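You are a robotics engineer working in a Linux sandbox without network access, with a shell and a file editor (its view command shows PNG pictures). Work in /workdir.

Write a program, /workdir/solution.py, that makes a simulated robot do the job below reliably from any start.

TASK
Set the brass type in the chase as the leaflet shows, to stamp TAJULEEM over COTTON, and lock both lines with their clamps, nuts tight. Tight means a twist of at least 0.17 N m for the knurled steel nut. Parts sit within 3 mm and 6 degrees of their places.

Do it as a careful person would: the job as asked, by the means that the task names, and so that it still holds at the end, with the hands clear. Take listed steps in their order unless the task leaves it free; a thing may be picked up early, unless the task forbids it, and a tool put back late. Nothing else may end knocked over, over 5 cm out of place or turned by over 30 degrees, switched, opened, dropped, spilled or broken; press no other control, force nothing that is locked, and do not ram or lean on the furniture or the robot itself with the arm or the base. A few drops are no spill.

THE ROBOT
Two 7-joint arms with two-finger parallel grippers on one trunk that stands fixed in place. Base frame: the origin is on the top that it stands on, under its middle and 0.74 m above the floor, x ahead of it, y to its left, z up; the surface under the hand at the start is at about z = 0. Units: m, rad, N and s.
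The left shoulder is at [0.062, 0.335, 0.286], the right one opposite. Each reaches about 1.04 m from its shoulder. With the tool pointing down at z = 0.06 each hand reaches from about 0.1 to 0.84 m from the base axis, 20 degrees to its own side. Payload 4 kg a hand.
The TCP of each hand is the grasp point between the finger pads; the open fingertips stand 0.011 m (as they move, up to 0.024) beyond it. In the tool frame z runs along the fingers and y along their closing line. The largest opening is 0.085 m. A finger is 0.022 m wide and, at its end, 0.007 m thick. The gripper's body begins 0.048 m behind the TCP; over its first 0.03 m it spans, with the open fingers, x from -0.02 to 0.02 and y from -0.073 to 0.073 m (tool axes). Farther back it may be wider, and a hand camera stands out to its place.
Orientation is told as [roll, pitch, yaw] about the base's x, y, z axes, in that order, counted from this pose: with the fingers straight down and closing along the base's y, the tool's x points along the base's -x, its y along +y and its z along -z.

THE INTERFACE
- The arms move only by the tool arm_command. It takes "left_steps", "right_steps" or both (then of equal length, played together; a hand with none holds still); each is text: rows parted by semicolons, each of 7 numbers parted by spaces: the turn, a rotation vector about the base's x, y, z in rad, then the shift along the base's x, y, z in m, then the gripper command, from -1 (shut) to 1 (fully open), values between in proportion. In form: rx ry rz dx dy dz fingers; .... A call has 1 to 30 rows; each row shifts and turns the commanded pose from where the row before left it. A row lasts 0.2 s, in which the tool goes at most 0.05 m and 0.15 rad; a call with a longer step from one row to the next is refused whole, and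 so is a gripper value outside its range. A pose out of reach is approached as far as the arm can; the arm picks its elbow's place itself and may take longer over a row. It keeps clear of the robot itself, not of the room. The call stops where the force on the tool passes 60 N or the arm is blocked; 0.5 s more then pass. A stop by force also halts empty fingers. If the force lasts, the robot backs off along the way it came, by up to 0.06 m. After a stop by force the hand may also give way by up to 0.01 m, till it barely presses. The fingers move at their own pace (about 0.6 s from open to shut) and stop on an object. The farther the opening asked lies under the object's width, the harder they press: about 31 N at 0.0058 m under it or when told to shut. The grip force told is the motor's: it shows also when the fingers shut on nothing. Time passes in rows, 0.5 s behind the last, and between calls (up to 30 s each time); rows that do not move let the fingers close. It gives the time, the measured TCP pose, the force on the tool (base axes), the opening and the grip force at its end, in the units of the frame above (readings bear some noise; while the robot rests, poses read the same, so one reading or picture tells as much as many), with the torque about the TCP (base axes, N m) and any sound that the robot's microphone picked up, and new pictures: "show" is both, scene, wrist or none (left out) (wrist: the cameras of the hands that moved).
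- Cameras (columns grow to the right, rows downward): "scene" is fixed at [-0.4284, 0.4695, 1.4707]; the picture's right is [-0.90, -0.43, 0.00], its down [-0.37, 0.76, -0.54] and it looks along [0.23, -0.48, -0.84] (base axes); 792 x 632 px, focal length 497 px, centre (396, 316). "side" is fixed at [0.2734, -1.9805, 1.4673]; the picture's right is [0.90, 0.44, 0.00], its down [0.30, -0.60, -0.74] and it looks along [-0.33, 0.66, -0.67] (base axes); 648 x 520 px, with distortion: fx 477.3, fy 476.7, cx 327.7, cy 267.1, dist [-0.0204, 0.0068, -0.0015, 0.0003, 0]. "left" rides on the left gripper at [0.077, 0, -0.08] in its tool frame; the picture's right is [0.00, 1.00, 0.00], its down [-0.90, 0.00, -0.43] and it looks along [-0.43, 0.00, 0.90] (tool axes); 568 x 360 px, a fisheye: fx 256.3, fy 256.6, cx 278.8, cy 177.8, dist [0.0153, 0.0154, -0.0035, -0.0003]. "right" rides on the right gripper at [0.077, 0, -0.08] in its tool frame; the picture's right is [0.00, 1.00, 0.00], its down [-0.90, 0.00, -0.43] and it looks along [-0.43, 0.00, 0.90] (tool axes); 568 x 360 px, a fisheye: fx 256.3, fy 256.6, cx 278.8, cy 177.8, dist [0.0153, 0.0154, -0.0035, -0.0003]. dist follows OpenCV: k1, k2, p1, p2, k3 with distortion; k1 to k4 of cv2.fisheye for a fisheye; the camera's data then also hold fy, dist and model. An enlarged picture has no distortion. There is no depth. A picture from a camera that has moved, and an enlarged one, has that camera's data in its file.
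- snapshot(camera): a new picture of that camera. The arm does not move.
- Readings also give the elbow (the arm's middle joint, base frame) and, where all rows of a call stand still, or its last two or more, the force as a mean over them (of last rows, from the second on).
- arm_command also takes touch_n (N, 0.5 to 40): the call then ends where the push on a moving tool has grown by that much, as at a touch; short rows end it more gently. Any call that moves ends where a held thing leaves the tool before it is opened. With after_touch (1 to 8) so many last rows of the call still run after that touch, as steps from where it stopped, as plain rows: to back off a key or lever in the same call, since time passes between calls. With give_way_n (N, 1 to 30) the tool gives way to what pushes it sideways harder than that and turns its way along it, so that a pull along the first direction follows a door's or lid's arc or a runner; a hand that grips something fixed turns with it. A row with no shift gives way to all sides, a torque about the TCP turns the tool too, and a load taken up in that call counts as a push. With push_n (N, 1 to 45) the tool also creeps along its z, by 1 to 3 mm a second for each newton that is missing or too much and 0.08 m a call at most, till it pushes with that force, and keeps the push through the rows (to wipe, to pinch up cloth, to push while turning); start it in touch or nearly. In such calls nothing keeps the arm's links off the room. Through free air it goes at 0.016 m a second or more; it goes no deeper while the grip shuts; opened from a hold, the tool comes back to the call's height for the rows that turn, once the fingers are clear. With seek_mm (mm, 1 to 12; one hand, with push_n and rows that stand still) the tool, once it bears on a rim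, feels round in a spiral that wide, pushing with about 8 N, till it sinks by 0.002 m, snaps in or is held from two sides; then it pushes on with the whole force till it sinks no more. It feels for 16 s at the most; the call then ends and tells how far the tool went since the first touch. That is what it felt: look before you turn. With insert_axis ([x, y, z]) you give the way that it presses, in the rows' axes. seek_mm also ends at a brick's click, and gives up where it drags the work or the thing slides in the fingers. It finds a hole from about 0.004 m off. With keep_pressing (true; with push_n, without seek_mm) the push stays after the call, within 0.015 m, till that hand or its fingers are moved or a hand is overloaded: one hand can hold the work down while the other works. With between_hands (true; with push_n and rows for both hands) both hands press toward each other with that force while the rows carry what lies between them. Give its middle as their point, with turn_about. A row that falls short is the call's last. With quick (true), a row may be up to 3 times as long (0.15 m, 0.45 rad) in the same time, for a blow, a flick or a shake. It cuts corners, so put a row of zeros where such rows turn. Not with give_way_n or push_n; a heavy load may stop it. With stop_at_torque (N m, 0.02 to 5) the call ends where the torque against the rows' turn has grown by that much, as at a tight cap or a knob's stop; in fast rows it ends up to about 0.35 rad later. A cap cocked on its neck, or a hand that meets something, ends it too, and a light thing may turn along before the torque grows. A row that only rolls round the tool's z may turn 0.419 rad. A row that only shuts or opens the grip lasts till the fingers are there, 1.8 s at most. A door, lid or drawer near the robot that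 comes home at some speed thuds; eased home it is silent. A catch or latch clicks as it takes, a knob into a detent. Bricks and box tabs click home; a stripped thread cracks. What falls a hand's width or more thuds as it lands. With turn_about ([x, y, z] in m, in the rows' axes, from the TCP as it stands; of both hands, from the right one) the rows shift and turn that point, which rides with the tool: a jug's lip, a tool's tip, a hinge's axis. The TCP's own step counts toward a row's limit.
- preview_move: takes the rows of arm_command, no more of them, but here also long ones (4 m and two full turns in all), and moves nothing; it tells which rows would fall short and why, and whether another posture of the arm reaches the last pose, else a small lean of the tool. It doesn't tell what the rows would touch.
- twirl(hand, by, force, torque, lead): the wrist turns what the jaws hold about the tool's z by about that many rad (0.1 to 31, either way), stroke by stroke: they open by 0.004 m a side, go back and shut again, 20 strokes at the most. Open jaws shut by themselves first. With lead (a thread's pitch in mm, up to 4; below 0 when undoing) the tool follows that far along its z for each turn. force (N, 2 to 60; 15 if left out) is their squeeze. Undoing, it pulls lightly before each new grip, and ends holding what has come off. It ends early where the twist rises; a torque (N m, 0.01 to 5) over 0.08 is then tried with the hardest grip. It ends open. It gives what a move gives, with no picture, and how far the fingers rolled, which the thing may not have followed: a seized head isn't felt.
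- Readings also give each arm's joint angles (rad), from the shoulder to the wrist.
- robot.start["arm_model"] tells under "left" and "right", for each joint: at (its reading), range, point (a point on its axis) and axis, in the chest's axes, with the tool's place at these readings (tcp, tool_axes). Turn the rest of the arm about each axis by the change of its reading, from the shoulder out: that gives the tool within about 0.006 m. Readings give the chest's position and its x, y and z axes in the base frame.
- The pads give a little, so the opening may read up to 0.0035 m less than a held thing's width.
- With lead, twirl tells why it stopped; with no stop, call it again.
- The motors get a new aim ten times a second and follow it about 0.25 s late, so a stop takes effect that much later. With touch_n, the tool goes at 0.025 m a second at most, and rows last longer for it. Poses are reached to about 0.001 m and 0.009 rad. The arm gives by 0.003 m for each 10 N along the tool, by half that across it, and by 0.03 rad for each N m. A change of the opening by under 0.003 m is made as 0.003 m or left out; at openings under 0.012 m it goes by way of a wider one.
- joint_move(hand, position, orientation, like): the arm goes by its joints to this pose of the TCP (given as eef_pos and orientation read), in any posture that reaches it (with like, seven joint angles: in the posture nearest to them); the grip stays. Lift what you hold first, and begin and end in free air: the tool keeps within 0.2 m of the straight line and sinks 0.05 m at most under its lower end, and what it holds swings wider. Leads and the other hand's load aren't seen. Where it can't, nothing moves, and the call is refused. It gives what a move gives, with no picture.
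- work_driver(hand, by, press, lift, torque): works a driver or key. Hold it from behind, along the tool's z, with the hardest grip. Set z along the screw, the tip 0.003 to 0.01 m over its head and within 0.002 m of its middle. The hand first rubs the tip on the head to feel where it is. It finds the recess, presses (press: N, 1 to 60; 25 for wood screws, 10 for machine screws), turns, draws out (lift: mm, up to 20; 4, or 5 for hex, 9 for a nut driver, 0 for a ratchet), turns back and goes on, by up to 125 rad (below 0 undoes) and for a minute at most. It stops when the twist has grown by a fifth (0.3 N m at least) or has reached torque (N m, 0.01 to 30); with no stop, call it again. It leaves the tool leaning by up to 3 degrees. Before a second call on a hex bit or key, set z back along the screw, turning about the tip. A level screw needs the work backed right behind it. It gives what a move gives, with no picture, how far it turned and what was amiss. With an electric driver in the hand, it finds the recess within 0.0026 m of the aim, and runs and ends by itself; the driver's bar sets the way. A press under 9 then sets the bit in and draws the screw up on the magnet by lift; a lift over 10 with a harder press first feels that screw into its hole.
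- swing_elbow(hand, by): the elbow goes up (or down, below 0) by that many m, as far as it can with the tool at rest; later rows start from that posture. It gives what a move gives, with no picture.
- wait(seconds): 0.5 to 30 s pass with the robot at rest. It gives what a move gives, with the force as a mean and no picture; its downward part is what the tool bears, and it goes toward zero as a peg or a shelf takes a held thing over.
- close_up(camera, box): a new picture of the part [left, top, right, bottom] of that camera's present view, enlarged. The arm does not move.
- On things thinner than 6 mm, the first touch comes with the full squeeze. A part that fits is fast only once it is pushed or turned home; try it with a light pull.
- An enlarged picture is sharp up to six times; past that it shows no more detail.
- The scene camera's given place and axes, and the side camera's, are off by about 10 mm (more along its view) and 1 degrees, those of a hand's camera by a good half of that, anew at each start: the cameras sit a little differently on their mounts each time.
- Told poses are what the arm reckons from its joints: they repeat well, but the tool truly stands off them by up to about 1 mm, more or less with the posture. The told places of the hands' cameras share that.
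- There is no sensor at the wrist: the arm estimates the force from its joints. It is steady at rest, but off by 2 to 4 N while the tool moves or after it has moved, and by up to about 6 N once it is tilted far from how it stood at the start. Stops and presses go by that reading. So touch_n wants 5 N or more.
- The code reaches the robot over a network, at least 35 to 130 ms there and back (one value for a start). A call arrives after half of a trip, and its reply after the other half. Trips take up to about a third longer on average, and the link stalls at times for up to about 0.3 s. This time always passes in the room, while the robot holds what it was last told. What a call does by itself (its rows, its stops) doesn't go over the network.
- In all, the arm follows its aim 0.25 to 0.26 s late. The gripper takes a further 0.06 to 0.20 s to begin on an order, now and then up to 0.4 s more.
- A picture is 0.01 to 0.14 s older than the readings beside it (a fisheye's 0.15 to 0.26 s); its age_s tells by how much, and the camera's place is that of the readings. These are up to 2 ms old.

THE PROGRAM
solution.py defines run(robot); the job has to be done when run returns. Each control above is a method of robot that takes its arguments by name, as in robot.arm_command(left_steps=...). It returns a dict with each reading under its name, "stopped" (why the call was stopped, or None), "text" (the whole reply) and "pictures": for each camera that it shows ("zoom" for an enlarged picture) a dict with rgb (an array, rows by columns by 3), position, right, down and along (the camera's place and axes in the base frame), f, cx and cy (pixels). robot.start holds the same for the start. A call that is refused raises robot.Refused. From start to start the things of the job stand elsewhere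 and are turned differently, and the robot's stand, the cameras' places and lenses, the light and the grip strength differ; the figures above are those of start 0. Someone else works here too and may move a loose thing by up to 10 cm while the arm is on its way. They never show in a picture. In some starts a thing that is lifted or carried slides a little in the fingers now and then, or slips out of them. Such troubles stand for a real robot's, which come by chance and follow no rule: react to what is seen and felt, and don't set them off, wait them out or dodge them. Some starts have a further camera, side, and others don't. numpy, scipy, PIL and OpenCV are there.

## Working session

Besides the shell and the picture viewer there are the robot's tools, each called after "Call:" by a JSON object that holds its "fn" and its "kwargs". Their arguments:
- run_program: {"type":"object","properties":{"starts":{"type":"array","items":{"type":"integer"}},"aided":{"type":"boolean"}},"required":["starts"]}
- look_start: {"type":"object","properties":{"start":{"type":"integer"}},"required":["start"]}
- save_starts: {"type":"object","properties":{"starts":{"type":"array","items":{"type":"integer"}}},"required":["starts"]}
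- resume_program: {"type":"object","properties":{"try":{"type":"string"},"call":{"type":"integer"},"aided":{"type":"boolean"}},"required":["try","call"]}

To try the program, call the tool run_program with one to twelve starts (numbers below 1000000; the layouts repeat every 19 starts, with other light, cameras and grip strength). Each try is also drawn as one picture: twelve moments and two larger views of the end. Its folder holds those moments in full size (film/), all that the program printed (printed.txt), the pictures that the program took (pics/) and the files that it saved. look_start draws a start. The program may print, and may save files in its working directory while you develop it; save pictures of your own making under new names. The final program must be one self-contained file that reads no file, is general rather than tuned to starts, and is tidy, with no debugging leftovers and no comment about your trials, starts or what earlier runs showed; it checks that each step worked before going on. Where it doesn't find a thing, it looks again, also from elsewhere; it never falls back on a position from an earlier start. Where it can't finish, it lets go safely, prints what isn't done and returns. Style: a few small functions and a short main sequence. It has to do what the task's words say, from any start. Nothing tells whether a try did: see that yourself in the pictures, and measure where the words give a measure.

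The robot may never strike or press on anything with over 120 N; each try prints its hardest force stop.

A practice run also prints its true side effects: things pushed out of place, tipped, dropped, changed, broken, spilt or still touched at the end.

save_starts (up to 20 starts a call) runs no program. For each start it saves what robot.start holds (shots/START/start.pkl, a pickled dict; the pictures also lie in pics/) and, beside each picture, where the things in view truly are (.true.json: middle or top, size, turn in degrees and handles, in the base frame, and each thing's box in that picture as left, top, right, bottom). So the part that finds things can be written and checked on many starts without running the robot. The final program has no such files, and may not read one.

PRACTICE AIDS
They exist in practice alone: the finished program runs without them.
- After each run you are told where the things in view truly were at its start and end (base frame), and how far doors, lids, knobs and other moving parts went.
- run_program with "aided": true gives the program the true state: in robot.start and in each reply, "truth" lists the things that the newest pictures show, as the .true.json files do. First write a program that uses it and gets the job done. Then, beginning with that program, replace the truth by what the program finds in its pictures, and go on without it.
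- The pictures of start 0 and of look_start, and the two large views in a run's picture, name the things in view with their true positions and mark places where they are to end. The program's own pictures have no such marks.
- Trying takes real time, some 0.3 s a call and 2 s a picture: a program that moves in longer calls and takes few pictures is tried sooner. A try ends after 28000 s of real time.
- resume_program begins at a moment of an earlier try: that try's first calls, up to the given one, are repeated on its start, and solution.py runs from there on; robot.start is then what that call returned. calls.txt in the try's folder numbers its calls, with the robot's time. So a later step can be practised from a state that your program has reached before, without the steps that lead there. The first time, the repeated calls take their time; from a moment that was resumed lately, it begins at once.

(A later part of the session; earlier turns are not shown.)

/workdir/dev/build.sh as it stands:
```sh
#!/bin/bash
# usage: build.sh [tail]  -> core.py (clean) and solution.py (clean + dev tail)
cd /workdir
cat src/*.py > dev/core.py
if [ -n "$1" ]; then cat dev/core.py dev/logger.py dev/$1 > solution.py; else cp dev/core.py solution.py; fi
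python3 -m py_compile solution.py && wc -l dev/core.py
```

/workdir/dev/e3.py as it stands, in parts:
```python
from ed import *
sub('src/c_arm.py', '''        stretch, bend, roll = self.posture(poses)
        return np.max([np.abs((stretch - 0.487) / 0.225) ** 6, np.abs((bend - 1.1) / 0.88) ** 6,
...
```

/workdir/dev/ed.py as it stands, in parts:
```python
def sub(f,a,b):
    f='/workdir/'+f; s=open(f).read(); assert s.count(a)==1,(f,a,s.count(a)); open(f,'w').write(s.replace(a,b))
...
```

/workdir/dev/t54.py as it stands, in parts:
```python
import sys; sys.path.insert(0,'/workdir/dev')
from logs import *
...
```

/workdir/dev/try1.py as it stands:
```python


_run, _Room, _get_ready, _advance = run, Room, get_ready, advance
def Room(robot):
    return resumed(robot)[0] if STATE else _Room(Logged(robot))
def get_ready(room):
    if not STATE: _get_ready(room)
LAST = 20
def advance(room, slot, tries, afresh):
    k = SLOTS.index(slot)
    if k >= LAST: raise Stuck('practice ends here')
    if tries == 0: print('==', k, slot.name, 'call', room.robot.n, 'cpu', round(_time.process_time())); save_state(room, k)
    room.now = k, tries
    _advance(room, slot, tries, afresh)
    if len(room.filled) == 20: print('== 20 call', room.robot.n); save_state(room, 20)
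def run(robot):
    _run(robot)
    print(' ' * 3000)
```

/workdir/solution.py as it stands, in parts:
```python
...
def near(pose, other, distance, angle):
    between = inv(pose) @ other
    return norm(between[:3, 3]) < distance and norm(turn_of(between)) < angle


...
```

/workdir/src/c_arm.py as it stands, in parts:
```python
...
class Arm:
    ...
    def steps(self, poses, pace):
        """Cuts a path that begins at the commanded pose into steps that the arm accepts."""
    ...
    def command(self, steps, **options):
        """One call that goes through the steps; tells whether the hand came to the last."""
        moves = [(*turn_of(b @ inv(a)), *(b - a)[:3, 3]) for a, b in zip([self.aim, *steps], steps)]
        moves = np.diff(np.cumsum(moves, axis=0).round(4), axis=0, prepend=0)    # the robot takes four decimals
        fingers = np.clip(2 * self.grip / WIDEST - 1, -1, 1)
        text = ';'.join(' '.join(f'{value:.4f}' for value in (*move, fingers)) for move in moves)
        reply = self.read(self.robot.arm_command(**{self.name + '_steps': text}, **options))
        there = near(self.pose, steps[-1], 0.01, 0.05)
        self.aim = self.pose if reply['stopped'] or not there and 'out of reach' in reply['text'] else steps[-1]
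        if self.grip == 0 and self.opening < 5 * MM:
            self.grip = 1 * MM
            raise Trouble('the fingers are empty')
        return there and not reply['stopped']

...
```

```bash
cd /workdir; cat > /tmp/e.py <<'E'
import sys; sys.path.insert(0,'/workdir/dev')
from ed import *
sub('src/c_arm.py','''        there = near(self.pose, steps[-1], 0.01, 0.05)
''','''        if 'leant on' in reply['text']:
            print(f'Warning: the {self.name} arm has leant on something.')
        there = near(self.pose, steps[-1], 0.01, 0.05)
''')
E
python3 /tmp/e.py; cat dev/final.sh; dev/final.sh; grep -n -i -E 'DEV|debug|start [0-9]|trial|TODO|open\(' solution.py; awk 'length>125{print FILENAME": "FNR": "length}' solution.py; cat src/b_shapes.py src/e_fit.py src/e_qfallen.py | cut -c1-170
```

```text
#!/bin/bash
cd /workdir; cat src/*.py > dev/core.py
python3 - <<'PY'
import re
s=''.join(l for l in open('dev/core.py') if '# DEV' not in l)
s=re.sub(r'\n{4,}','\n\n\n',s)
open('solution.py','w').write(s)
PY
python3 -m py_compile solution.py && wc -l solution.py
1827 solution.py


# ---------------------------------------------------------------- the things of the job, in mm

UNSEEN, BENCH, WOOD, STEEL, BLUE, BRASS, OTHER = range(7)
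DEPTH, BODY, TYPE_HEIGHT = 20.8, 21.8, 23.3
CHANNEL, FLOOR, RAILS, STOP, STUD, STUD_TOP = 26.15, 7.1, 16.9, 87.5, -74.1, 28.4
HOLE, TAIL = -16.0, 10.8
# Width of each sort, and the outlines of its mirrored letter in tenths of a mm.
SORTS = {
    'T': (13.8, '-14,-75 -14,51 -57,51 -57,75 57,75 57,51 14,51 14,-75'),
    'A': (16.3, '-69,-75 -18,75 18,75 69,-75 40,-75 26,-37 -26,-37 -40,-75|20,-12 0,47 -20,-12'),
    'J': (11.2, '21,-70 5,-75 -14,-74 -28,-67 -39,-54 -44,-30 -44,75 10,75 10,51 -15,51 -16,-33 -12,-45 -3,-51 '
                '10,-46 18,-30 44,-34 37,-56'),
    'U': (15.4, '-65,75 -34,75 -33,-28 -21,-45 0,-51 21,-45 33,-28 34,75 65,75 66,-23 57,-52 36,-69 0,-75 '
                '-36,-69 -57,-52 -66,-23'),
    'L': (12.3, '-50,-75 -50,-51 21,-51 21,75 50,75 50,-75'),
    'E': (13.0, '-54,-75 -54,-51 25,-51 25,-11 -44,-11 -44,13 25,13 25,51 -50,51 -50,75 54,75 54,-75'),
    'M': (19.3, '-85,-75 -85,75 -38,75 0,-32 38,75 85,75 85,-75 54,-75 54,39 13,-75 -13,-75 -54,39 -54,-75'),
    'C': (14.6, '-4,-75 -37,-68 -53,-54 -61,-32 -39,-24 -26,-45 -5,-51 17,-43 30,-22 33,5 27,33 14,48 -5,52 '
                '-26,45 -39,28 -61,37 -51,58 -32,71 -4,75 31,65 50,47 61,14 59,-20 48,-48 27,-68'),
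    'O': (17.1, '0,75 30,70 54,54 69,30 74,0 69,-30 54,-54 30,-70 0,-75 -30,-70 -54,-54 -69,-30 -74,0 -69,30 '
                '-54,54 -30,70|0,51 23,45 38,26 42,0 38,-26 23,-45 0,-51 -23,-45 -38,-26 -42,0 -38,26 -23,45'),
    'N': (15.8, '-68,-75 -68,75 -38,75 -38,-36 29,75 68,75 68,-75 38,-75 38,36 -29,-75')}


def loop(corners, z):
    return [(x, y, z) for x, y in [*corners, corners[0]]]


def oblong(half_x, half_y):
    return [(-half_x, -half_y), (half_x, -half_y), (half_x, half_y), (-half_x, half_y)]


def circle(x, y, radius, count=12):
    return [(x + radius * np.cos(a), y + radius * np.sin(a)) for a in np.arange(count) * 2 * np.pi / count]


def box_lines(width, depth, height):
    corners = oblong(width / 2, depth / 2)
    return [loop(corners, 0), loop(corners, height)] + [[(*c, 0), (*c, height)] for c in corners]


class Shape:
    """A thing's solid blocks, the edges that show on it and the faces by which it is known."""

    def __init__(self, name, material, blocks, lines, step=1.5):
        self.name, self.material, self.blocks = name, material, np.array(blocks, float) * MM
        self.low, self.high = self.blocks[:, 0].min(0), self.blocks[:, 1].max(0)
        self.middle, self.size = (self.low + self.high) / 2, self.high - self.low
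        self.core = self.blocks + np.array([[0.15 * MM], [-0.15 * MM]])
        self.corners = np.concatenate([grid(*block.T) for block in self.blocks])
        points, tangents = [], []
        for a, b in np.array([pair for line in lines for pair in zip(line, line[1:])], float):
            count = max(int(norm(b - a) / step), 1)
            points += [a + (b - a) * (i + 0.5) / count for i in range(count)]
            tangents += [(b - a) / norm(b - a)] * count
        self.points, self.tangents = np.array(points) * MM, np.array(tangents)
        cloud = grid(*[np.arange(low + 0.75 * MM, high, 1.5 * MM) for low, high in zip(self.low, self.high)])
        self.cloud, self.step = cloud[within(cloud, self.blocks)], step
        self.inside = self.cloud[within(self.cloud, self.blocks, -2 * MM)][::5]
        self.faces, self.alike = [], [np.eye(4)]

    def with_face(self, outlines, place, turn=(0, 0, 0), half=None):
        """Adds a face: light outlines on a dark ground of the given half size, or else a patch of the material."""
        self.faces.append(Face(self, outlines, frame(np.multiply(place, MM), np.radians(turn)), half))
        return self

    def same_when_turned(self, *turns):
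        self.alike += [frame(self.middle) @ frame(turn=np.radians(turn)) @ frame(-self.middle) for turn in turns]
        return self


class Face:
    PIXEL = 0.5

    def __init__(self, shape, outlines, pose, half):
        self.shape, self.pose, self.lettered = shape, pose, half is not None
        self.height = -moved(inv(pose), shape.corners)[:, 2].min()
        self.half = np.int32(np.divide(half or np.abs(outlines[0]).max(0) + 2.5, self.PIXEL))
        size = 2 * self.half + 1
        fine = np.zeros(4 * size[::-1], np.float32)
        cv2.fillPoly(fine, [np.int32(np.round(4 * (np.divide(o, self.PIXEL) + self.half) + 1.5)) for o in outlines], 1)
        pattern = cv2.GaussianBlur(cv2.resize(fine, size, interpolation=cv2.INTER_AREA), (0, 0), 0.8)
        self.pattern = (pattern - pattern.mean()) / (pattern.std() * pattern.size)


def box_shape(name, material, width, depth, height, lines=()):
    blocks = [[(-width / 2, -depth / 2, 0), (width / 2, depth / 2, height)]]
    return Shape(name, material, blocks, box_lines(width, depth, height) + list(lines))


def letter_shape(name):
    width, text = SORTS[name]
    outlines = [np.array([pair.split(',') for pair in part.split()], float) / 10 for part in text.split('|')]
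    shape = box_shape(name, BRASS, width, DEPTH, BODY, [loop(o, TYPE_HEIGHT) for o in outlines])
    shape.with_face(outlines, (0, 0, TYPE_HEIGHT), half=(width / 2 - 0.2, DEPTH / 2 - 0.7))
    return shape.same_when_turned((0, 0, 180)) if name in 'ON' else shape


def block_shape(width, height):
    """A sort that has fallen over, so that its letter can't be read from above."""
    return box_shape('block', BRASS, width, BODY, height).with_face([oblong(width / 2, BODY / 2)], (0, 0, height))


def plain_shape(shape):
    """What shows of a part whichever way it lies: of a sort, only its body."""
    if shape.material != BRASS:
        return shape
    return block_shape(shape.size[0] / MM, DEPTH).same_when_turned((180, 0, 0), (0, 180, 0), (0, 0, 180))


def spacer_shape(width=11.2, height=19.0):
    shape = box_shape('spacer', STEEL, width, DEPTH, height).same_when_turned((180, 0, 0), (0, 180, 0), (0, 0, 180))
    shape.with_face([oblong(width / 2, DEPTH / 2)], (0, 0, height))
    shape.with_face([oblong(width / 2, height / 2)], (0, DEPTH / 2, height / 2), (-90, 0, 0))
    return shape.with_face([oblong(height / 2, DEPTH / 2)], (width / 2, 0, height / 2), (0, 90, 0))


def clamp_shape(end=27.9, neck=14.0, height=20.0):
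    y = DEPTH / 2
    side = [(-end, 0), (end - 2.5, 0), (end, 4.7), (end, height), (neck, height), (neck, TAIL), (-end, TAIL)]
    lines = [[(x, at, z) for x, z in side + side[:1]] for at in (-y, y)] + [[(x, -y, z), (x, y, z)] for x, z in side]
    lines += [loop(circle(HOLE, 0, 3.5), z) for z in (0, TAIL)]
    shape = Shape('clamp', BLUE, [[(-end, -y, 0), (end - 2.5, y, TAIL)], [(neck, -y, 4.7), (end, y, height)]], lines)
    for turn, z in [((0, 0, 0), TAIL), ((0, 0, 180), TAIL), ((180, 0, 0), 0), ((0, 180, 0), 0)]:
        shape.with_face([oblong(end, y)], (0, 0, z), turn)
    for sign in (-1, 1):
        outline = [(x, sign * (z - height / 2)) for x, z in side]
        shape.with_face([outline], (0, -sign * y, height / 2), (sign * 90, 0, 0))
    return shape


def nut_shape(radius=12.1, height=10.0):
    rim, hole = circle(0, 0, radius, 36), circle(0, 0, 3.3)
    blocks = [[(-x, -y, 0), (x, y, height)] for x, y in circle(0, 0, radius, 24)[1:6:2]]
    shape = Shape('nut', STEEL, blocks, [loop(rim, 0), loop(rim, height), loop(hole, height)])
    shape.same_when_turned(*[(0, 0, angle) for angle in range(30, 360, 30)])
    shape.with_face([rim, hole], (0, 0, height))
    return shape.with_face([oblong(radius, height / 2)], (0, radius - 0.4, height / 2), (-90, 0, 0))


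def chase_shape(end=99.2, side=49.3, half=10.9, bevel=1.1):
    blocks, lines = [[(-end, -side, 0), (end, side, FLOOR)]], []
    for low, high in [(-side - bevel, -CHANNEL - half), (half - CHANNEL, CHANNEL - half), (CHANNEL + half, side + bevel)]:
        blocks += [[(-end, max(low, -side), 0), (end, min(high, side), RAILS - bevel)]]
        lines += [loop([(x, y + (low + high) / 2) for x, y in oblong(end, (high - low) / 2 - bevel)], RAILS)]
        lines += [[(-STOP, y, z), (STOP, y, z)] for y in (low, high) if abs(y) < side for z in (FLOOR, RAILS - bevel)]
    for y in (-CHANNEL, CHANNEL):
        blocks += [[(low, y - half, 0), (high, y + half, RAILS)] for low, high in [(-end, -STOP), (STOP, end)]]
        lines += [[(x, y - 9, RAILS), (x, y + 9, RAILS)] for x in (-end, -STOP, STOP, end)]
        lines += [[(x, y - 9, FLOOR), (x, y + 9, FLOOR)] for x in (-STOP, STOP)]
        blocks += [[(STUD - 2, y - 2, 0), (STUD + 2, y + 2, STUD_TOP)]]
        lines += [loop(circle(STUD, y, 2.35), STUD_TOP)]
    return Shape('chase', STEEL, blocks, lines, step=3).with_face([oblong(end, side)], (0, 0, RAILS))


CHASE = chase_shape()
SHAPES = {shape.name: shape for shape in [*map(letter_shape, SORTS), spacer_shape(), clamp_shape(), nut_shape()]}
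BLOCKS = [block_shape(DEPTH, 11.2)] + [block_shape(width, DEPTH) for width in (11.2, 13, 15, 17, 19)]
FACES = [face for shape in [*SHAPES.values(), *BLOCKS] for face in shape.faces]


# ---------------------------------------------------------------- fitting shapes to pictures

def showing(view, pose, shape, covers=()):
    """Which of a shape's edge points the view can see."""
    eye, points = view.pose[:3, 3], moved(pose, shape.points)
    size = view.image.shape[1::-1]
    seen = (np.abs(view.pixels(points) - np.divide(size, 2)) < np.divide(size, 2) - 8).all(1)
    for place, blocks in [(pose, shape.core), (view.tool, view.fingers), *((c.pose, c.shape.blocks) for c in covers)]:
        seen &= ~crosses(moved(inv(place), eye), moved(inv(place), points), blocks)
    return seen


def edge_marks(view, pose, shape, blur, covers=()):
    """For each visible edge point, the nearest edge in the picture and how distinct it is."""
    seen = showing(view, pose, shape, covers)
    points = moved(pose, shape.points[seen])
    pixels = view.pixels(points)
    along = view.pixels(points + MM * shape.tangents[seen] @ pose[:3, :3].T) - pixels
    along /= norm(along, axis=1, keepdims=True) + 1e-9
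    across = along[:, ::-1] * [1, -1]
    scale = view.picture['f'] / moved(inv(view.pose), points)[:, 2]
    width = np.maximum(blur * scale, 1.0)
    steps = np.linspace(-2.5, 2.5, 17)
    line = pixels[:, None] + across[:, None] * (width[:, None] * steps)[..., None]
    profile = sum(sampled(view.image, line + along[:, None] * k) for k in (-1.5, 0, 1.5)) / 3
    steps = (steps[1:] + steps[:-1]) / 2
    energy = (np.diff(profile, axis=1) ** 2).sum(-1) * np.exp(-steps ** 2 / 2)
    total = energy.sum(1) + 1e-9
    target = pixels + across * (width * (energy @ steps) / total)[:, None]
    return shape.points[seen], across / scale[:, None], target, total / (total + 0.002)


def edge_share(view, pose, shape, covers=()):
    """How much of the shape's visible edges the picture bears out."""
    points, across, target, trust = edge_marks(view, pose, shape, 0.3 * MM, covers)
    miss = ((view.pixels(moved(pose, points)) - target) * across).sum(1)
    return (trust * np.exp(-(miss / (0.2 * MM)) ** 2)).sum() / (len(points) + 1)


def align(shape, views, placed, spread, blurs, covers=()):
    """Finds the numbers x for which the shape's edges meet those in the views.

    placed(x, view) gives the shape's pose as that view reckons it; spread is the size that x may have.
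    """
    x = np.zeros(len(spread))
    for blur in np.multiply(blurs, MM):
        marks = [edge_marks(view, placed(x, view), shape, blur, covers) for view in views]

        def misses(y):
            return np.concatenate([((view.pixels(moved(placed(y, view), points)) - target) * across).sum(1) / blur
                                   for view, (points, across, target, _) in zip(views, marks)])

        trust = 0.1 * np.concatenate([mark[3] for mark in marks])
        miss = misses(x)
        slope = np.array([misses(x + 1e-3 * step) - miss for step in np.diag(spread)]).T / 1e-3
        step = np.zeros(len(x))
        for _ in range(4):
            weighed = slope.T * trust / (1 + (2 * (miss + slope @ step)) ** 2)
            step = -np.linalg.solve(weighed @ slope + np.eye(len(x)), weighed @ miss + x / spread)
        x = x + step * spread
    return x


# ---------------------------------------------------------------- finding a part that lies any way up

BINS = 12    # directions of edges that are told apart


def edge_maps(image):
    """For each direction, how plainly an edge runs that way near each point; at half the picture's size."""
    dx, dy = (cv2.Sobel(image, -1, *order).reshape(*image.shape[:2], -1) / 8 for order in [(1, 0), (0, 1)])
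    xx, xy, yy = (cv2.GaussianBlur((a * b).sum(-1), (0, 0), 0.8) for a, b in [(dx, dx), (dx, dy), (dy, dy)])
    maps = [((s * s * xx - 2 * s * c * xy + c * c * yy) / (xx + yy + 5e-5)) ** 8
            for c, s in np.float32(circle(0, 0, 1, 2 * BINS)[:BINS])]
    return np.array([cv2.GaussianBlur(cv2.dilate(values, np.ones((3, 3))), (0, 0), 1)[::2, ::2] for values in maps])


def edge_pixels(view, pose, shape, seen):
    """Where some of a shape's edge points show, and the edge's run at each."""
    points = moved(pose, shape.points[seen])
    pixels = view.pixels(points)
    return pixels, view.pixels(points + MM * shape.tangents[seen] @ pose[:3, :3].T) - pixels


def bin_of(angles):
    return np.int32(np.round(angles * BINS / np.pi)) % BINS


def new_edges(view, known):
    """Edge maps of a picture, with the edges of the known parts toned down."""
    drawing = np.zeros(view.image.shape[:2], np.uint8)
    for part in known:
        seen = showing(view, part.pose, part.shape, [other for other in known if other is not part])
        pixels, runs = edge_pixels(view, part.pose, part.shape, seen)
        lines = np.stack([pixels - part.shape.step / 2 * runs, pixels + part.shape.step / 2 * runs], 1)
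        cv2.polylines(drawing, np.int32(16 * lines), False, 255, 1, cv2.LINE_AA, 4)
    return edge_maps(view.image) * (1 - 0.75 * edge_maps(cv2.GaussianBlur(drawing / np.float32(255), (0, 0), 0.8)))


def outlook_turns(shape, count=340):
    """Turns that show a shape from every side that makes a difference."""
    heights, angles = 1 - (2 * np.arange(count) + 1) / count, np.arange(count) * 2.39996
    sights = np.c_[np.sqrt(1 - heights ** 2)[:, None] * np.c_[np.cos(angles), np.sin(angles)], heights]
    firsts = np.argmax([sights @ pose[:3, :3] @ [0.8, 0.5, 0.3] for pose in shape.alike], axis=0) == 0
    turns = [Rotation.align_vectors([EZ], [sight])[0].as_rotvec() for sight in sights[firsts]]
    return [frame(turn=turn) @ frame(-shape.middle) for turn in turns]


def map_cells(view, maps, points):
    """The columns and the rows of a view's edge maps at which points show."""
    return np.moveaxis(np.clip(np.int32(view.pixels(points) / 2 + 0.5), 0, np.subtract(maps.shape[:0:-1], 1)), -1, 0)


def outline_matches(view, maps, shape, area):
    """Poses, with the middle at one of the area's points, in which the shape's edges meet new ones in one picture."""
    depth, (columns, rows) = np.median(moved(inv(view.pose), area)[:, 2]), map_cells(view, maps, area)
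    scale = view.picture['f'] / depth / 2
    edge = int(0.6 * scale * norm(shape.size)) + 3
    levels = np.pad(np.uint8(4.5 * maps), [(0, 0), (edge, edge), (edge, edge)])[:, rows.min():, columns.min():]
    rows, columns = rows - rows.min(), columns - columns.min()
    windows = np.lib.stride_tricks.sliding_window_view(levels, (rows.max() + 1, columns.max() + 1), (1, 2))
    found = []
    for turn in outlook_turns(shape):
        seen = np.flatnonzero(~crosses(moved(inv(turn), -depth * EZ), shape.points, shape.core))
        seen = seen[np.linspace(0, len(seen) - 1, 48).astype(int)]
        points, runs = moved(turn, shape.points[seen]), shape.tangents[seen] @ turn[:2, :3].T
        offsets = scale * (points[:, 0] + 1j * points[:, 1]) * depth / (depth + points[:, 2])
        for angle in np.arange(4 * BINS) * np.pi / (2 * BINS):
            at = offsets * np.exp(1j * angle) + (edge + 0.5) * (1 + 1j)
            bins = bin_of(np.arctan2(runs[:, 1], runs[:, 0]) + angle)
            sums = windows[bins, np.int32(at.imag), np.int32(at.real)].sum(0, dtype=np.uint8)[rows, columns]
            found.append((int(sums.max()), sums.argmax(), angle, turn))
    for _, index, angle, turn in sorted(found, key=lambda item: -item[0])[:200]:
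        ray = moved(inv(view.pose), area[index])
        yield view.pose @ frame(ray, np.cross(EZ, ray / norm(ray))) @ frame(turn=angle * EZ) @ turn


def edge_support(views, maps, shape, pose, shifts):
    """How much of the shape's edges lie on new edges in the pictures, for each of some shifts of its pose."""
    shares = []
    for view, values in zip(views, maps):
        seen = showing(view, pose, shape)
        runs = edge_pixels(view, pose, shape, seen)[1]
        columns, rows = map_cells(view, values, moved(pose, shape.points[seen]) + shifts[:, None])
        shares.append(values[bin_of(np.arctan2(runs[:, 1], runs[:, 0])), rows, columns].sum(1) / (seen.sum() + 10))
    return np.mean(shares, axis=0)


def has_room(shape, views, known, pose, shifts):
    """For each shift of a pose: whether the shape is clear of the known parts and no bench shows through it."""
    points = moved(pose, shape.inside) + shifts[:, None]
    apart = np.mean(outside(known, points) & (points[..., 2] > 0), axis=-1) > 0.92
    return apart & np.all([np.mean(view.material_at(points) == BENCH, axis=-1) < 0.8 for view in views], axis=0)


def locate(shape, views, known, area):
    """The likeliest pose of a shape that lies over an area, among known parts, from pictures of several sides."""
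    maps = [new_edges(view, known) for view in views]

    def rated(pose, shifts):
        support = edge_support(views, maps, shape, pose, shifts) * has_room(shape, views, known, pose, shifts)
        return Part(shape.faces[0], frame(shifts[support.argmax()]) @ pose, support.max())

    tries = []
    for view, values in zip(views, maps):
        for pose in outline_matches(view, values, shape, area):
            middle = moved(pose, shape.middle)
            tries.append(rated(pose, np.array([view.on_level(middle, z) - middle for z in np.arange(6, 46, 1.5) * MM])))
    parts = [fitted(part, views, covers=known, on_bench=False, shake=0.2 * MM) for part in sorted(tries, key=Part.rank)[:20]]
    for part in parts:
        part.score = (part.score + rated(part.pose, np.zeros((1, 3))).score) / 2
    return min(parts, key=Part.rank)
```

Call:
{"fn": "run_program", "kwargs": {"starts": [200,201,202,203,204,205]}}

```text
start 200: the program ran to its end; ended at 1480 s after 1062 calls; force stops 0; side effects: none; picture: runs/055_start200/film.png
truly, at the start (base frame, m): brass t letter middle [0.433, 0.124, 0.012], turned -170.0 degrees; brass a letter middle [0.458, -0.276, 0.012], turned -57.0 degrees; brass j letter middle [0.47, 0.36, 0.012], turned -1.0 degrees; brass u letter middle [0.088, -0.094, 0.012], turned 26.0 degrees; brass l letter middle [0.195, 0.167, 0.012], turned -71.0 degrees; brass e letter middle [0.112, -0.2, 0.012], turned -112.0 degrees; brass e letter middle [0.321, -0.139, 0.02], turned 112.0 degrees; brass m letter middle [0.21, 0.086, 0.012], turned -90.0 degrees; blue wedge clamp middle [0.109, 0.21, 0.01], turned -72.0 degrees; blank spacer middle [0.349, 0.403, 0.018], turned -55.0 degrees; brass c letter middle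 [0.235, 0.347, 0.012], turned -171.0 degrees; brass o letter middle [0.251, -0.143, 0.012], turned -110.0 degrees; brass t letter middle [0.235, 0.471, 0.012], turned 4.0 degrees; brass t letter middle [0.234, 0.205, 0.012], turned 11.0 degrees; brass o letter middle [0.458, 0.178, 0.012], turned 32.0 degrees; brass n letter middle [0.313, -0.184, 0.02], turned 109.0 degrees
truly, at the end (base frame, m): brass t letter middle [0.329, 0.044, 0.02], turned -90.0 degrees; brass a letter middle [0.381, 0.016, 0.02], turned -90.0 degrees; brass j letter middle [0.381, 0.029, 0.02], turned -90.0 degrees; brass u letter middle [0.381, 0.043, 0.02], turned -90.0 degrees; brass l letter middle [0.381, 0.057, 0.02], turned -90.0 degrees; brass e letter middle [0.381, 0.07, 0.02], turned -90.0 degrees; brass e letter middle [0.381, 0.083, 0.02], turned -90.0 degrees; brass m letter middle [0.381, 0.099, 0.02], turned -90.0 degrees; blue wedge clamp middle [0.329, 0.138, 0.018], turned -90.0 degrees; blank spacer middle [0.329, 0.103, 0.018], turned 90.0 degrees; brass c letter middle [0.329, 0.012, 0.02], turned -90.0 degrees; brass o letter middle [0.329, 0.073, 0.02], turned -90.0 degrees; brass t letter middle [0.329, 0.058, 0.02], turned -90.0 degrees; brass t letter middle [0.381, 0.0, 0.02], turned -90.0 degrees; brass o letter middle [0.329, 0.028, 0.02], turned -90.0 degrees; brass n letter middle [0.329, 0.09, 0.02], turned 90.0 degrees
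Trying again: the fingers are empty
Both lines are locked.

start 201: the program ran to its end; ended at 1458 s after 1038 calls; force stops 0; side effects: none; picture: runs/055_start201/film.png
truly, at the start (base frame, m): brass t letter middle [0.473, -0.271, 0.012], turned -85.0 degrees; brass a letter middle [0.439, -0.138, 0.012], turned 66.0 degrees; brass j letter middle [0.436, 0.04, 0.012], turned 43.0 degrees; brass u letter middle [0.46, -0.189, 0.012], turned -92.0 degrees; brass l letter middle [0.288, 0.326, 0.012], turned -124.0 degrees; brass e letter middle [0.26, -0.226, 0.012], turned -173.0 degrees; brass e letter middle [0.47, -0.443, 0.012], turned 54.0 degrees; brass m letter middle [0.212, -0.03, 0.012], turned -117.0 degrees; blue wedge clamp middle [0.115, -0.061, 0.01], turned 122.0 degrees; blank spacer middle [0.2, 0.175, 0.01], turned -37.0 degrees; brass c letter middle [0.466, -0.048, 0.012], turned 148.0 degrees; brass o letter middle [0.253, -0.498, 0.012], turned 2.0 degrees; brass t letter middle [0.22, 0.08, 0.012], turned 92.0 degrees; brass t letter middle [0.449, -0.372, 0.012], turned -85.0 degrees; brass o letter middle [0.161, 0.131, 0.012], turned -146.0 degrees; brass n letter middle [0.176, -0.14, 0.012], turned -79.0 degrees
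truly, at the end (base frame, m): brass t letter middle [0.381, -0.199, 0.02], turned -90.0 degrees; brass a letter middle [0.381, -0.184, 0.02], turned -90.0 degrees; brass j letter middle [0.381, -0.17, 0.02], turned -90.0 degrees; brass u letter middle [0.381, -0.157, 0.02], turned -90.0 degrees; brass l letter middle [0.381, -0.143, 0.02], turned -90.0 degrees; brass e letter middle [0.381, -0.117, 0.02], turned -90.0 degrees; brass e letter middle [0.381, -0.13, 0.02], turned -90.0 degrees; brass m letter middle [0.381, -0.1, 0.02], turned -90.0 degrees; blue wedge clamp middle [0.329, -0.062, 0.018], turned -90.0 degrees; blank spacer middle [0.329, -0.2, 0.018], turned -90.0 degrees; brass c letter middle [0.329, -0.187, 0.02], turned -90.0 degrees; brass o letter middle [0.329, -0.126, 0.02], turned 90.0 degrees; brass t letter middle [0.329, -0.142, 0.02], turned -90.0 degrees; brass t letter middle [0.329, -0.156, 0.02], turned -90.0 degrees; brass o letter middle [0.329, -0.171, 0.02], turned -90.0 degrees; brass n letter middle [0.329, -0.11, 0.02], turned -90.0 degrees
Trying again: the E is no longer where it was
Both lines are locked.

start 202: the program ran to its end; ended at 1934 s after 1260 calls; force stops 0; side effects: none; picture: runs/055_start202/film.png
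truly, at the start (base frame, m): brass t letter middle [0.357, -0.094, 0.02], turned 80.0 degrees; brass a letter middle [0.31, -0.09, 0.02], turned -48.0 degrees; brass j letter middle [0.098, 0.267, 0.012], turned 96.0 degrees; brass u letter middle [0.306, -0.035, 0.02], turned -131.0 degrees; brass l letter middle [0.264, 0.172, 0.012], turned 71.0 degrees; brass e letter middle [0.152, 0.128, 0.012], turned 65.0 degrees; brass e letter middle [0.353, -0.138, 0.02], turned 36.0 degrees; brass m letter middle [0.298, 0.342, 0.02], turned 94.0 degrees; blue wedge clamp middle [0.204, 0.071, 0.01], turned 143.0 degrees; blank spacer middle [0.461, 0.055, 0.01], turned -23.0 degrees; brass c letter middle [0.231, 0.447, 0.012], turned -2.0 degrees; brass o letter middle [0.196, -0.123, 0.012], turned -146.0 degrees; brass t letter middle [0.446, 0.622, 0.012], turned 90.0 degrees; brass t letter middle [0.163, 0.2, 0.012], turned 131.0 degrees; brass o letter middle [0.457, 0.488, 0.012], turned -79.0 degrees; brass n letter middle [0.445, 0.116, 0.012], turned -111.0 degrees
truly, at the end (base frame, m): brass t letter middle [0.329, 0.158, 0.02], turned -90.0 degrees; brass a letter middle [0.381, 0.116, 0.02], turned -90.0 degrees; brass j letter middle [0.381, 0.129, 0.02], turned -90.0 degrees; brass u letter middle [0.381, 0.143, 0.02], turned -90.0 degrees; brass l letter middle [0.381, 0.157, 0.02], turned -90.0 degrees; brass e letter middle [0.381, 0.17, 0.02], turned -90.0 degrees; brass e letter middle [0.381, 0.183, 0.02], turned -90.0 degrees; brass m letter middle [0.381, 0.199, 0.02], turned -90.0 degrees; blue wedge clamp middle [0.381, 0.237, 0.018], turned -89.0 degrees; blank spacer middle [0.329, 0.099, 0.018], turned -90.0 degrees; brass c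 letter middle [0.329, 0.112, 0.02], turned -90.0 degrees; brass o letter middle [0.329, 0.128, 0.02], turned 90.0 degrees; brass t letter middle [0.329, 0.144, 0.02], turned -90.0 degrees; brass t letter middle [0.381, 0.1, 0.02], turned -90.0 degrees; brass o letter middle [0.329, 0.173, 0.02], turned -90.0 degrees; brass n letter middle [0.329, 0.19, 0.02], turned -90.0 degrees
Trying again: the left hand did not get there
Trying again: the left hand did not get there
Trying again: the left hand did not get there
Both lines are locked.

start 203: the program ran to its end; ended at 1727 s after 1175 calls; force stops 0; side effects: none; picture: runs/055_start203/film.png
truly, at the start (base frame, m): brass t letter middle [0.191, 0.001, 0.012], turned -66.0 degrees; brass a letter middle [0.237, 0.264, 0.012], turned 41.0 degrees; brass j letter middle [0.38, 0.332, 0.02], turned -45.0 degrees; brass u letter middle [0.193, -0.178, 0.012], turned 8.0 degrees; brass l letter middle [0.451, 0.439, 0.012], turned 163.0 degrees; brass e letter middle [0.213, -0.08, 0.012], turned -127.0 degrees; brass e letter middle [0.232, -0.001, 0.012], turned 4.0 degrees; brass m letter middle [0.484, 0.545, 0.012], turned 53.0 degrees; blue wedge clamp middle [0.19, 0.23, 0.01], turned 84.0 degrees; blank spacer middle [0.254, 0.207, 0.01], turned -149.0 degrees; brass c letter middle [0.187, 0.462, 0.012], turned 156.0 degrees; brass o letter middle [0.338, -0.187, 0.009], turned 6.0 degrees; brass t letter middle [0.275, 0.58, 0.012], turned 15.0 degrees; brass t letter middle [0.1, 0.009, 0.012], turned 135.0 degrees; brass o letter middle [0.438, 0.294, 0.012], turned 19.0 degrees; brass n letter middle [0.16, 0.094, 0.012], turned -166.0 degrees
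truly, at the end (base frame, m): brass t letter middle [0.381, 0.101, 0.02], turned -90.0 degrees; brass a letter middle [0.381, 0.116, 0.02], turned -90.0 degrees; brass j letter middle [0.381, 0.13, 0.02], turned -90.0 degrees; brass u letter middle [0.38, 0.144, 0.02], turned -90.0 degrees; brass l letter middle [0.381, 0.157, 0.02], turned -90.0 degrees; brass e letter middle [0.38, 0.17, 0.02], turned -90.0 degrees; brass e letter middle [0.381, 0.183, 0.02], turned -90.0 degrees; brass m letter middle [0.381, 0.2, 0.02], turned -90.0 degrees; blue wedge clamp middle [0.381, 0.239, 0.018], turned -90.0 degrees; blank spacer middle [0.329, 0.099, 0.018], turned 90.0 degrees; brass c letter middle [0.329, 0.112, 0.02], turned -90.0 degrees; brass o letter middle [0.329, 0.174, 0.02], turned 90.0 degrees; brass t letter middle [0.329, 0.158, 0.02], turned -90.0 degrees; brass t letter middle [0.329, 0.144, 0.02], turned -90.0 degrees; brass o letter middle [0.329, 0.128, 0.02], turned -90.0 degrees; brass n letter middle [0.328, 0.19, 0.02], turned -90.0 degrees
Trying again: the fingers are empty
Both lines are locked.

start 204: the program ran to its end; ended at 1590 s after 783 calls; force stops 0; side effects: none; picture: runs/055_start204/film.png
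truly, at the start (base frame, m): brass t letter middle [0.461, 0.099, 0.012], turned 22.0 degrees; brass a letter middle [0.374, 0.091, 0.012], turned 48.0 degrees; brass u letter middle [0.266, -0.133, 0.012], turned 5.0 degrees; brass l letter middle [0.063, 0.034, 0.021], turned -159.0 degrees; brass e letter middle [0.526, -0.13, 0.012], turned -18.0 degrees; brass e letter middle [0.634, 0.014, 0.02], turned 80.0 degrees; brass m letter middle [0.277, 0.103, 0.012], turned 10.0 degrees; blue wedge clamp middle [0.279, -0.266, 0.01], turned 152.0 degrees; blank spacer middle [0.228, 0.093, 0.01], turned -140.0 degrees; brass c letter middle [0.115, -0.142, 0.012], turned -112.0 degrees; brass o letter middle [0.52, 0.106, 0.012], turned -76.0 degrees; brass t letter middle [0.043, -0.209, 0.012], turned 151.0 degrees; brass t letter middle [0.635, -0.251, 0.012], turned -27.0 degrees; brass o letter middle [0.217, -0.107, 0.012], turned -63.0 degrees; brass n letter middle [0.655, -0.101, 0.011], turned -167.0 degrees; blank spacer middle [0.357, -0.105, 0.01], turned 90.0 degrees
truly, at the end (base frame, m): brass t letter middle [0.461, 0.099, 0.012], turned 22.0 degrees; brass a letter middle [0.434, 0.031, 0.02], turned 0.0 degrees; brass u letter middle [0.406, 0.031, 0.02], turned 0.0 degrees; brass l letter middle [0.063, 0.034, 0.021], turned -159.0 degrees; brass e letter middle [0.526, -0.13, 0.012], turned -18.0 degrees; brass e letter middle [0.634, 0.014, 0.02], turned 80.0 degrees; brass m letter middle [0.277, 0.103, 0.012], turned 10.0 degrees; blue wedge clamp middle [0.279, -0.266, 0.01], turned 152.0 degrees; blank spacer middle [0.228, 0.093, 0.01], turned -140.0 degrees; brass c letter middle [0.115, -0.142, 0.012], turned -112.0 degrees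; brass o letter middle [0.52, 0.106, 0.012], turned -76.0 degrees; brass t letter middle [0.449, 0.031, 0.02], turned 0.0 degrees; brass t letter middle [0.635, -0.251, 0.012], turned -27.0 degrees; brass o letter middle [0.217, -0.107, 0.012], turned -63.0 degrees; brass n letter middle [0.655, -0.101, 0.011], turned -167.0 degrees; blank spacer middle [0.374, -0.105, 0.01], turned 89.0 degrees
Trying again: there is no way to take hold of the L
Trying again: the L is out of reach
Trying again: the L is out of reach
Trying again: the L is out of reach
Trying again: the L is out of reach
Trying again: the L is out of reach
Trying again: the L is out of reach
Trying again: the L is out of reach
Trying again: the L is out of reach
Trying again: the L is out of reach
Trying again: the L is out of reach
Trying again: the L is out of reach
Trying again: the L is out of reach
Trying again: the L is out of reach
Trying again: the L is out of reach
Stopped, as the L could not be set. Not done: L, E, E, M, spacer, C, O, T, T, O, N, spacer, clamp, clamp, nut, nut

start 205: the program ran to its end; ended at 1330 s after 1012 calls; force stops 0; side effects: none; picture: runs/055_start205/film.png
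truly, at the start (base frame, m): brass t letter middle [0.745, -0.163, 0.012], turned 25.0 degrees; brass a letter middle [0.446, -0.256, 0.012], turned -84.0 degrees; brass j letter middle [0.173, -0.072, 0.023], turned 178.0 degrees; brass u letter middle [0.633, -0.147, 0.012], turned 26.0 degrees; brass l letter middle [0.331, -0.199, 0.012], turned 0.0 degrees; brass e letter middle [0.653, -0.106, 0.012], turned -17.0 degrees; brass e letter middle [0.723, 0.149, 0.012], turned -64.0 degrees; brass m letter middle [0.289, 0.102, 0.012], turned 74.0 degrees; blue wedge clamp middle [0.19, -0.139, 0.01], turned -71.0 degrees; blank spacer middle [0.248, -0.164, 0.01], turned 132.0 degrees; brass c letter middle [0.112, -0.069, 0.022], turned 155.0 degrees; brass o letter middle [0.467, -0.076, 0.012], turned -10.0 degrees; brass t letter middle [0.38, -0.106, 0.012], turned 24.0 degrees; brass t letter middle [0.407, -0.161, 0.012], turned -13.0 degrees; brass o letter middle [0.547, -0.097, 0.012], turned 60.0 degrees; brass n letter middle [0.46, 0.113, 0.012], turned -60.0 degrees
truly, at the end (base frame, m): brass t letter middle [0.392, -0.02, 0.02], turned 0.0 degrees; brass l letter middle [0.393, 0.031, 0.02], turned 0.0 degrees; brass e letter middle [0.38, 0.031, 0.02], turned 0.0 degrees; brass e letter middle [0.367, 0.031, 0.02], turned 0.0 degrees; brass m letter middle [0.351, 0.031, 0.02], turned 0.0 degrees; blue wedge clamp middle [0.311, 0.031, 0.018], turned 0.0 degrees; blank spacer middle [0.451, -0.021, 0.018], turned 180.0 degrees; brass c letter middle [0.438, -0.021, 0.02], turned 0.0 degrees; brass o letter middle [0.377, -0.021, 0.02], turned 0.0 degrees; brass t letter middle [0.406, -0.021, 0.02], turned 0.0 degrees; brass t letter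 middle [0.45, 0.031, 0.02], turned 0.0 degrees; brass o letter middle [0.422, -0.021, 0.02], turned 180.0 degrees; brass n letter middle [0.36, -0.021, 0.02], turned 0.0 degrees; blank spacer middle [0.346, -0.02, 0.018], turned 0.0 degrees; blue wedge clamp middle [0.311, -0.021, 0.018], turned 0.0 degrees; knurled steel nut middle [0.296, 0.032, 0.024], turned 163.0 degrees
Both lines are locked.
```

```bash
cd /workdir; ls runs/055_start204/pics | head -40 | tr '\n' ' '; ls runs/055_start204/pics | wc -l; ls runs/055_start204/pics | sed 's/.*_//' | sort | uniq -c; sed -n 1,45p runs/055_start204/calls.txt | tr '\n' ';'; grep -n -B3 -A45 '== 4 L' runs/053_start147/printed.txt | cut -c1-170
```

```text
000_left.json 000_left.png 000_right.json 000_right.png 000_scene.json 000_scene.png 000_side.json 000_side.png 001_left.json 001_left.png 002_right.json 002_right.png 006_left.json 006_left.png 009_right.json 009_right.png 015_zoom.json 015_zoom.png 017_zoom.json 017_zoom.png 020_zoom.json 020_zoom.png 022_zoom.json 022_zoom.png 026_zoom.json 026_zoom.png 031_zoom.json 031_zoom.png 034_zoom.json 034_zoom.png 036_zoom.json 036_zoom.png 039_zoom.json 039_zoom.png 041_zoom.json 041_zoom.png 044_zoom.json 044_zoom.png 051_zoom.json 051_zoom.png 670
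     10 left.json
     10 left.png
     60 right.json
     60 right.png
      1 scene.json
      1 scene.png
      1 side.json
      1 side.png
    263 zoom.json
    263 zoom.png
1 0.1 s snapshot;2 0.2 s snapshot;3 2.7 s arm_command;4 5.2 s arm_command;5 5.3 s snapshot;6 10.4 s arm_command;7 10.4 s snapshot;8 12.8 s arm_command;9 14.4 s joint_move;10 17.7 s arm_command;11 19.5 s arm_command;12 19.5 s close_up;13 22.1 s arm_command;14 22.4 s close_up;15 25.2 s arm_command;16 25.3 s close_up;17 28.1 s arm_command;18 28.2 s close_up;19 30.8 s arm_command;20 32.2 s arm_command;21 32.2 s close_up;22 35.2 s arm_command;23 41.5 s joint_move;24 45.6 s arm_command;25 45.7 s close_up;26 48.3 s arm_command;27 48.4 s close_up;28 51.8 s arm_command;29 51.9 s close_up;30 54.7 s arm_command;31 54.7 s close_up;32 57.5 s arm_command;33 57.6 s close_up;34 64.2 s arm_command;35 64.3 s close_up;36 69.8 s arm_command;37 73.0 s joint_move;38 75.0 s arm_command;39 76.8 s arm_command;40 76.8 s close_up;41 80.3 s arm_command;42 80.3 s close_up;43 89.5 s arm_command;44 89.5 s close_up;45 94.0 s arm_command;49-  floor [-4.8 -0.   0.6] [-0.6 -1.8  3.3]
50-  slid [0.1 0.1 1.8] [-3.4 -0.7 -2.3]
51-sits U 0.87 [-0.4  0.6  0.5] [ 0.5 -0.2  0.4]
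52:== 4 L call 250 cpu 51
53-examined L [0.058 0.032 0.015] 0.94 -> ('L', np.float64(0.85))
54-shift False None
55-Trying again: there is no way to take hold of the L
56-chase now 0.74 [0.8 0.5] -0.1
57-located L (np.float64(0.23), array([-77.2, -43. ,  24.5]), array([ 0.44, -0.89, -0.07]))
58-sits T 0.85 [0.1 0.1 0.2] [-0.4 -1.3 -0.3]
59-sits A 0.86 [0.1 0.2 0.3] [ 0.4 -1.5 -0.4]
60-sits J 0.77 [-0.6 -0.2  0.3] [ 0.3 -0.4  1. ]
61-sits U 0.74 [-0.3 -0.2  0.2] [ 0.2 -0.8 -1. ]
62-examined L [0.062 0.032 0.015] 0.93 -> ('L', np.float64(0.85))
63-shift False None
64-drag right 1.29 [0.1 1.  0. ] [-0.56  0.   -0.83] [ 0.83 -0.   -0.56]
65-Trying again: there is no way to take hold of the L
66-chase now 0.67 [1.4 0.6] -0.1
67-located L (np.float64(0.32), array([ 92.9, -26.9,  21.9]), array([-0.93, -0.26, -0.25]))
68-sits T 0.85 [0.2 0.2 0.3] [-0.5 -1.3 -0.2]
69-sits A 0.86 [0.1 0.1 0.3] [ 0.  -1.3 -0.3]
70-sits J 0.77 [-0.3 -0.   0.3] [ 0.4 -1.   0.9]
71-sits U 0.73 [-0.2 -0.1  0.2] [ 0.2 -0.8 -1. ]
72-examined L [0.062 0.034 0.015] 0.94 -> ('L', np.float64(0.85))
73-shift False None
74-drag right 1.31 [0.1 1.  0. ] [-0.4  -0.4  -0.83] [ 0.75  0.38 -0.55]
75-Trying again: there is no way to take hold of the L
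76-chase now 0.69 [1.5 0.8] -0.1
77-located L (np.float64(0.25), array([-85.5, -26.2,  36.3]), array([-0.23, -0.88, -0.41]))
78-sits T 0.85 [0.1 0.  0.3] [-0.4 -0.9 -0.3]
79-sits A 0.87 [-0.   0.1  0.3] [ 0.4 -0.9 -0.2]
80-sits J 0.76 [-0.3 -0.2  0.2] [ 0.6 -0.7  1.2]
81-sits U 0.72 [-0.2 -0.2  0.2] [ 0.4 -0.6 -1.1]
82-examined block [0.057 0.069 0.014] 0.9 -> ('L', np.float64(0.82))
83-shift False [ 0.279 -0.099  0.011]
84-take right 5.1 seen 0.76 [ 0.4  0.  -0.4]
85-gripped 23.3 21.8 [-0.     -0.0003 -0.0003]
86-examined L [ 0.284 -0.09   0.011] 1.0 -> ('L', np.float64(0.79))
87-shift False [ 0.442 -0.086  0.005]
88-take right 2.3 seen 0.82 [ 0.1  0.3 -0.3]
89-gripped 12.5 12.3 [ 0.0002 -0.0003 -0.0001]
90-examined L [ 0.444 -0.09   0.015] 1.0 -> ('L', np.float64(0.87))
91-take right 1.64 seen 0.9 [ 0.1 -0.   0.4]
92-gripped 20.9 20.8 [-0.0001 -0.0001  0.0003]
93-aim 0.88 [-0.3 -0.4  0.4] [0.1 0.2 0. ] chase 0.53 [ 1.1 -0.1  0.5] [ 0.01  0.1  -0.13]
94-  floor [-5.   0.1  0.7] [ 0.9 -0.8  3.7]
95-  slid [-0.5  0.3  1.9] [-1.8  0.2 -2.2]
96-sits L 0.83 [-0.5 -0.3  0.6] [-0.7  0.7 -0.2]
97-== 5 E call 477 cpu 135
```

View /workdir/runs/055_start204/film.png

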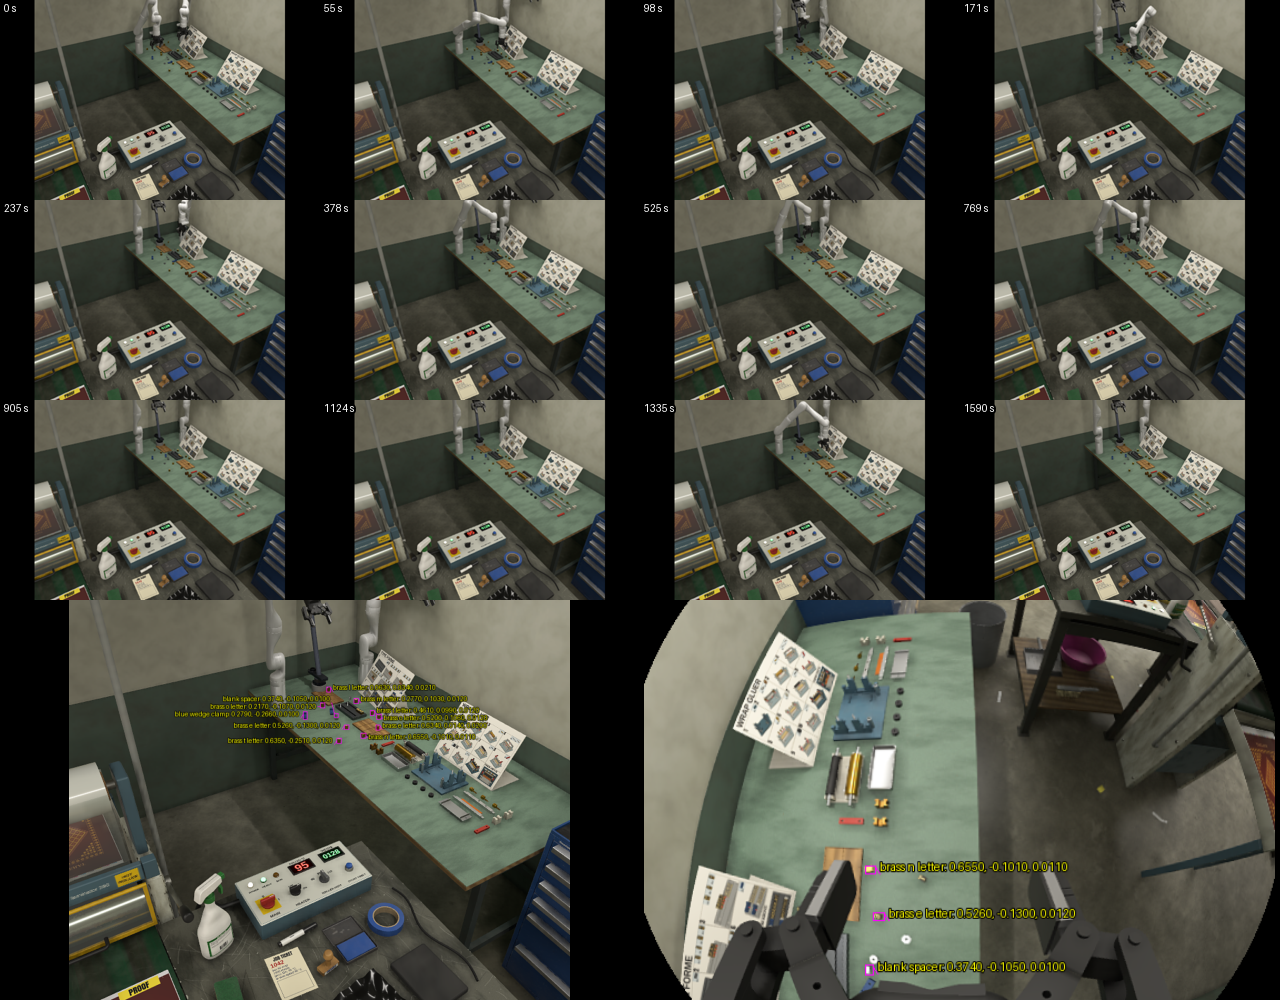

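```bash
cd /workdir; cp solution.py dev/final_v2.py; dev/build.sh try1.py; printf 'LAST = 5\nATTEMPTS = 4\n' >> solution.py
```

```text
1856 dev/core.py
```

Call:
{"fn": "run_program", "kwargs": {"starts": [204]}}

```text
start 204: the program ran to its end; ended at 665 s after 369 calls; force stops 0; side effects: none; picture: runs/056_start204/film.png
truly, at the start (base frame, m): brass t letter middle [0.461, 0.099, 0.012], turned 22.0 degrees; brass a letter middle [0.374, 0.091, 0.012], turned 48.0 degrees; brass u letter middle [0.266, -0.133, 0.012], turned 5.0 degrees; brass l letter middle [0.063, 0.034, 0.021], turned -159.0 degrees; brass e letter middle [0.526, -0.13, 0.012], turned -18.0 degrees; brass e letter middle [0.634, 0.014, 0.02], turned 80.0 degrees; brass m letter middle [0.277, 0.103, 0.012], turned 10.0 degrees; blue wedge clamp middle [0.279, -0.266, 0.01], turned 152.0 degrees; blank spacer middle [0.228, 0.093, 0.01], turned -140.0 degrees; brass c letter middle [0.115, -0.142, 0.012], turned -112.0 degrees; brass o letter middle [0.52, 0.106, 0.012], turned -76.0 degrees; brass t letter middle [0.043, -0.209, 0.012], turned 151.0 degrees; brass t letter middle [0.635, -0.251, 0.012], turned -27.0 degrees; brass o letter middle [0.217, -0.107, 0.012], turned -63.0 degrees; brass n letter middle [0.655, -0.101, 0.011], turned -167.0 degrees; blank spacer middle [0.357, -0.105, 0.01], turned 90.0 degrees
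truly, at the end (base frame, m): brass t letter middle [0.461, 0.099, 0.012], turned 22.0 degrees; brass a letter middle [0.434, 0.031, 0.02], turned 0.0 degrees; brass u letter middle [0.406, 0.031, 0.02], turned 0.0 degrees; brass l letter middle [0.063, 0.034, 0.021], turned -159.0 degrees; brass e letter middle [0.526, -0.13, 0.012], turned -18.0 degrees; brass e letter middle [0.634, 0.014, 0.02], turned 80.0 degrees; brass m letter middle [0.277, 0.103, 0.012], turned 10.0 degrees; blue wedge clamp middle [0.279, -0.266, 0.01], turned 152.0 degrees; blank spacer middle [0.228, 0.093, 0.01], turned -140.0 degrees; brass c letter middle [0.115, -0.142, 0.012], turned -112.0 degrees; brass o letter middle [0.52, 0.106, 0.012], turned -76.0 degrees; brass t letter middle [0.129, -0.256, 0.012], turned 147.0 degrees; brass t letter middle [0.449, 0.031, 0.02], turned 0.0 degrees; brass o letter middle [0.217, -0.107, 0.012], turned -63.0 degrees; brass n letter middle [0.655, -0.101, 0.011], turned -167.0 degrees; blank spacer middle [0.357, -0.105, 0.01], turned 90.0 degrees
```

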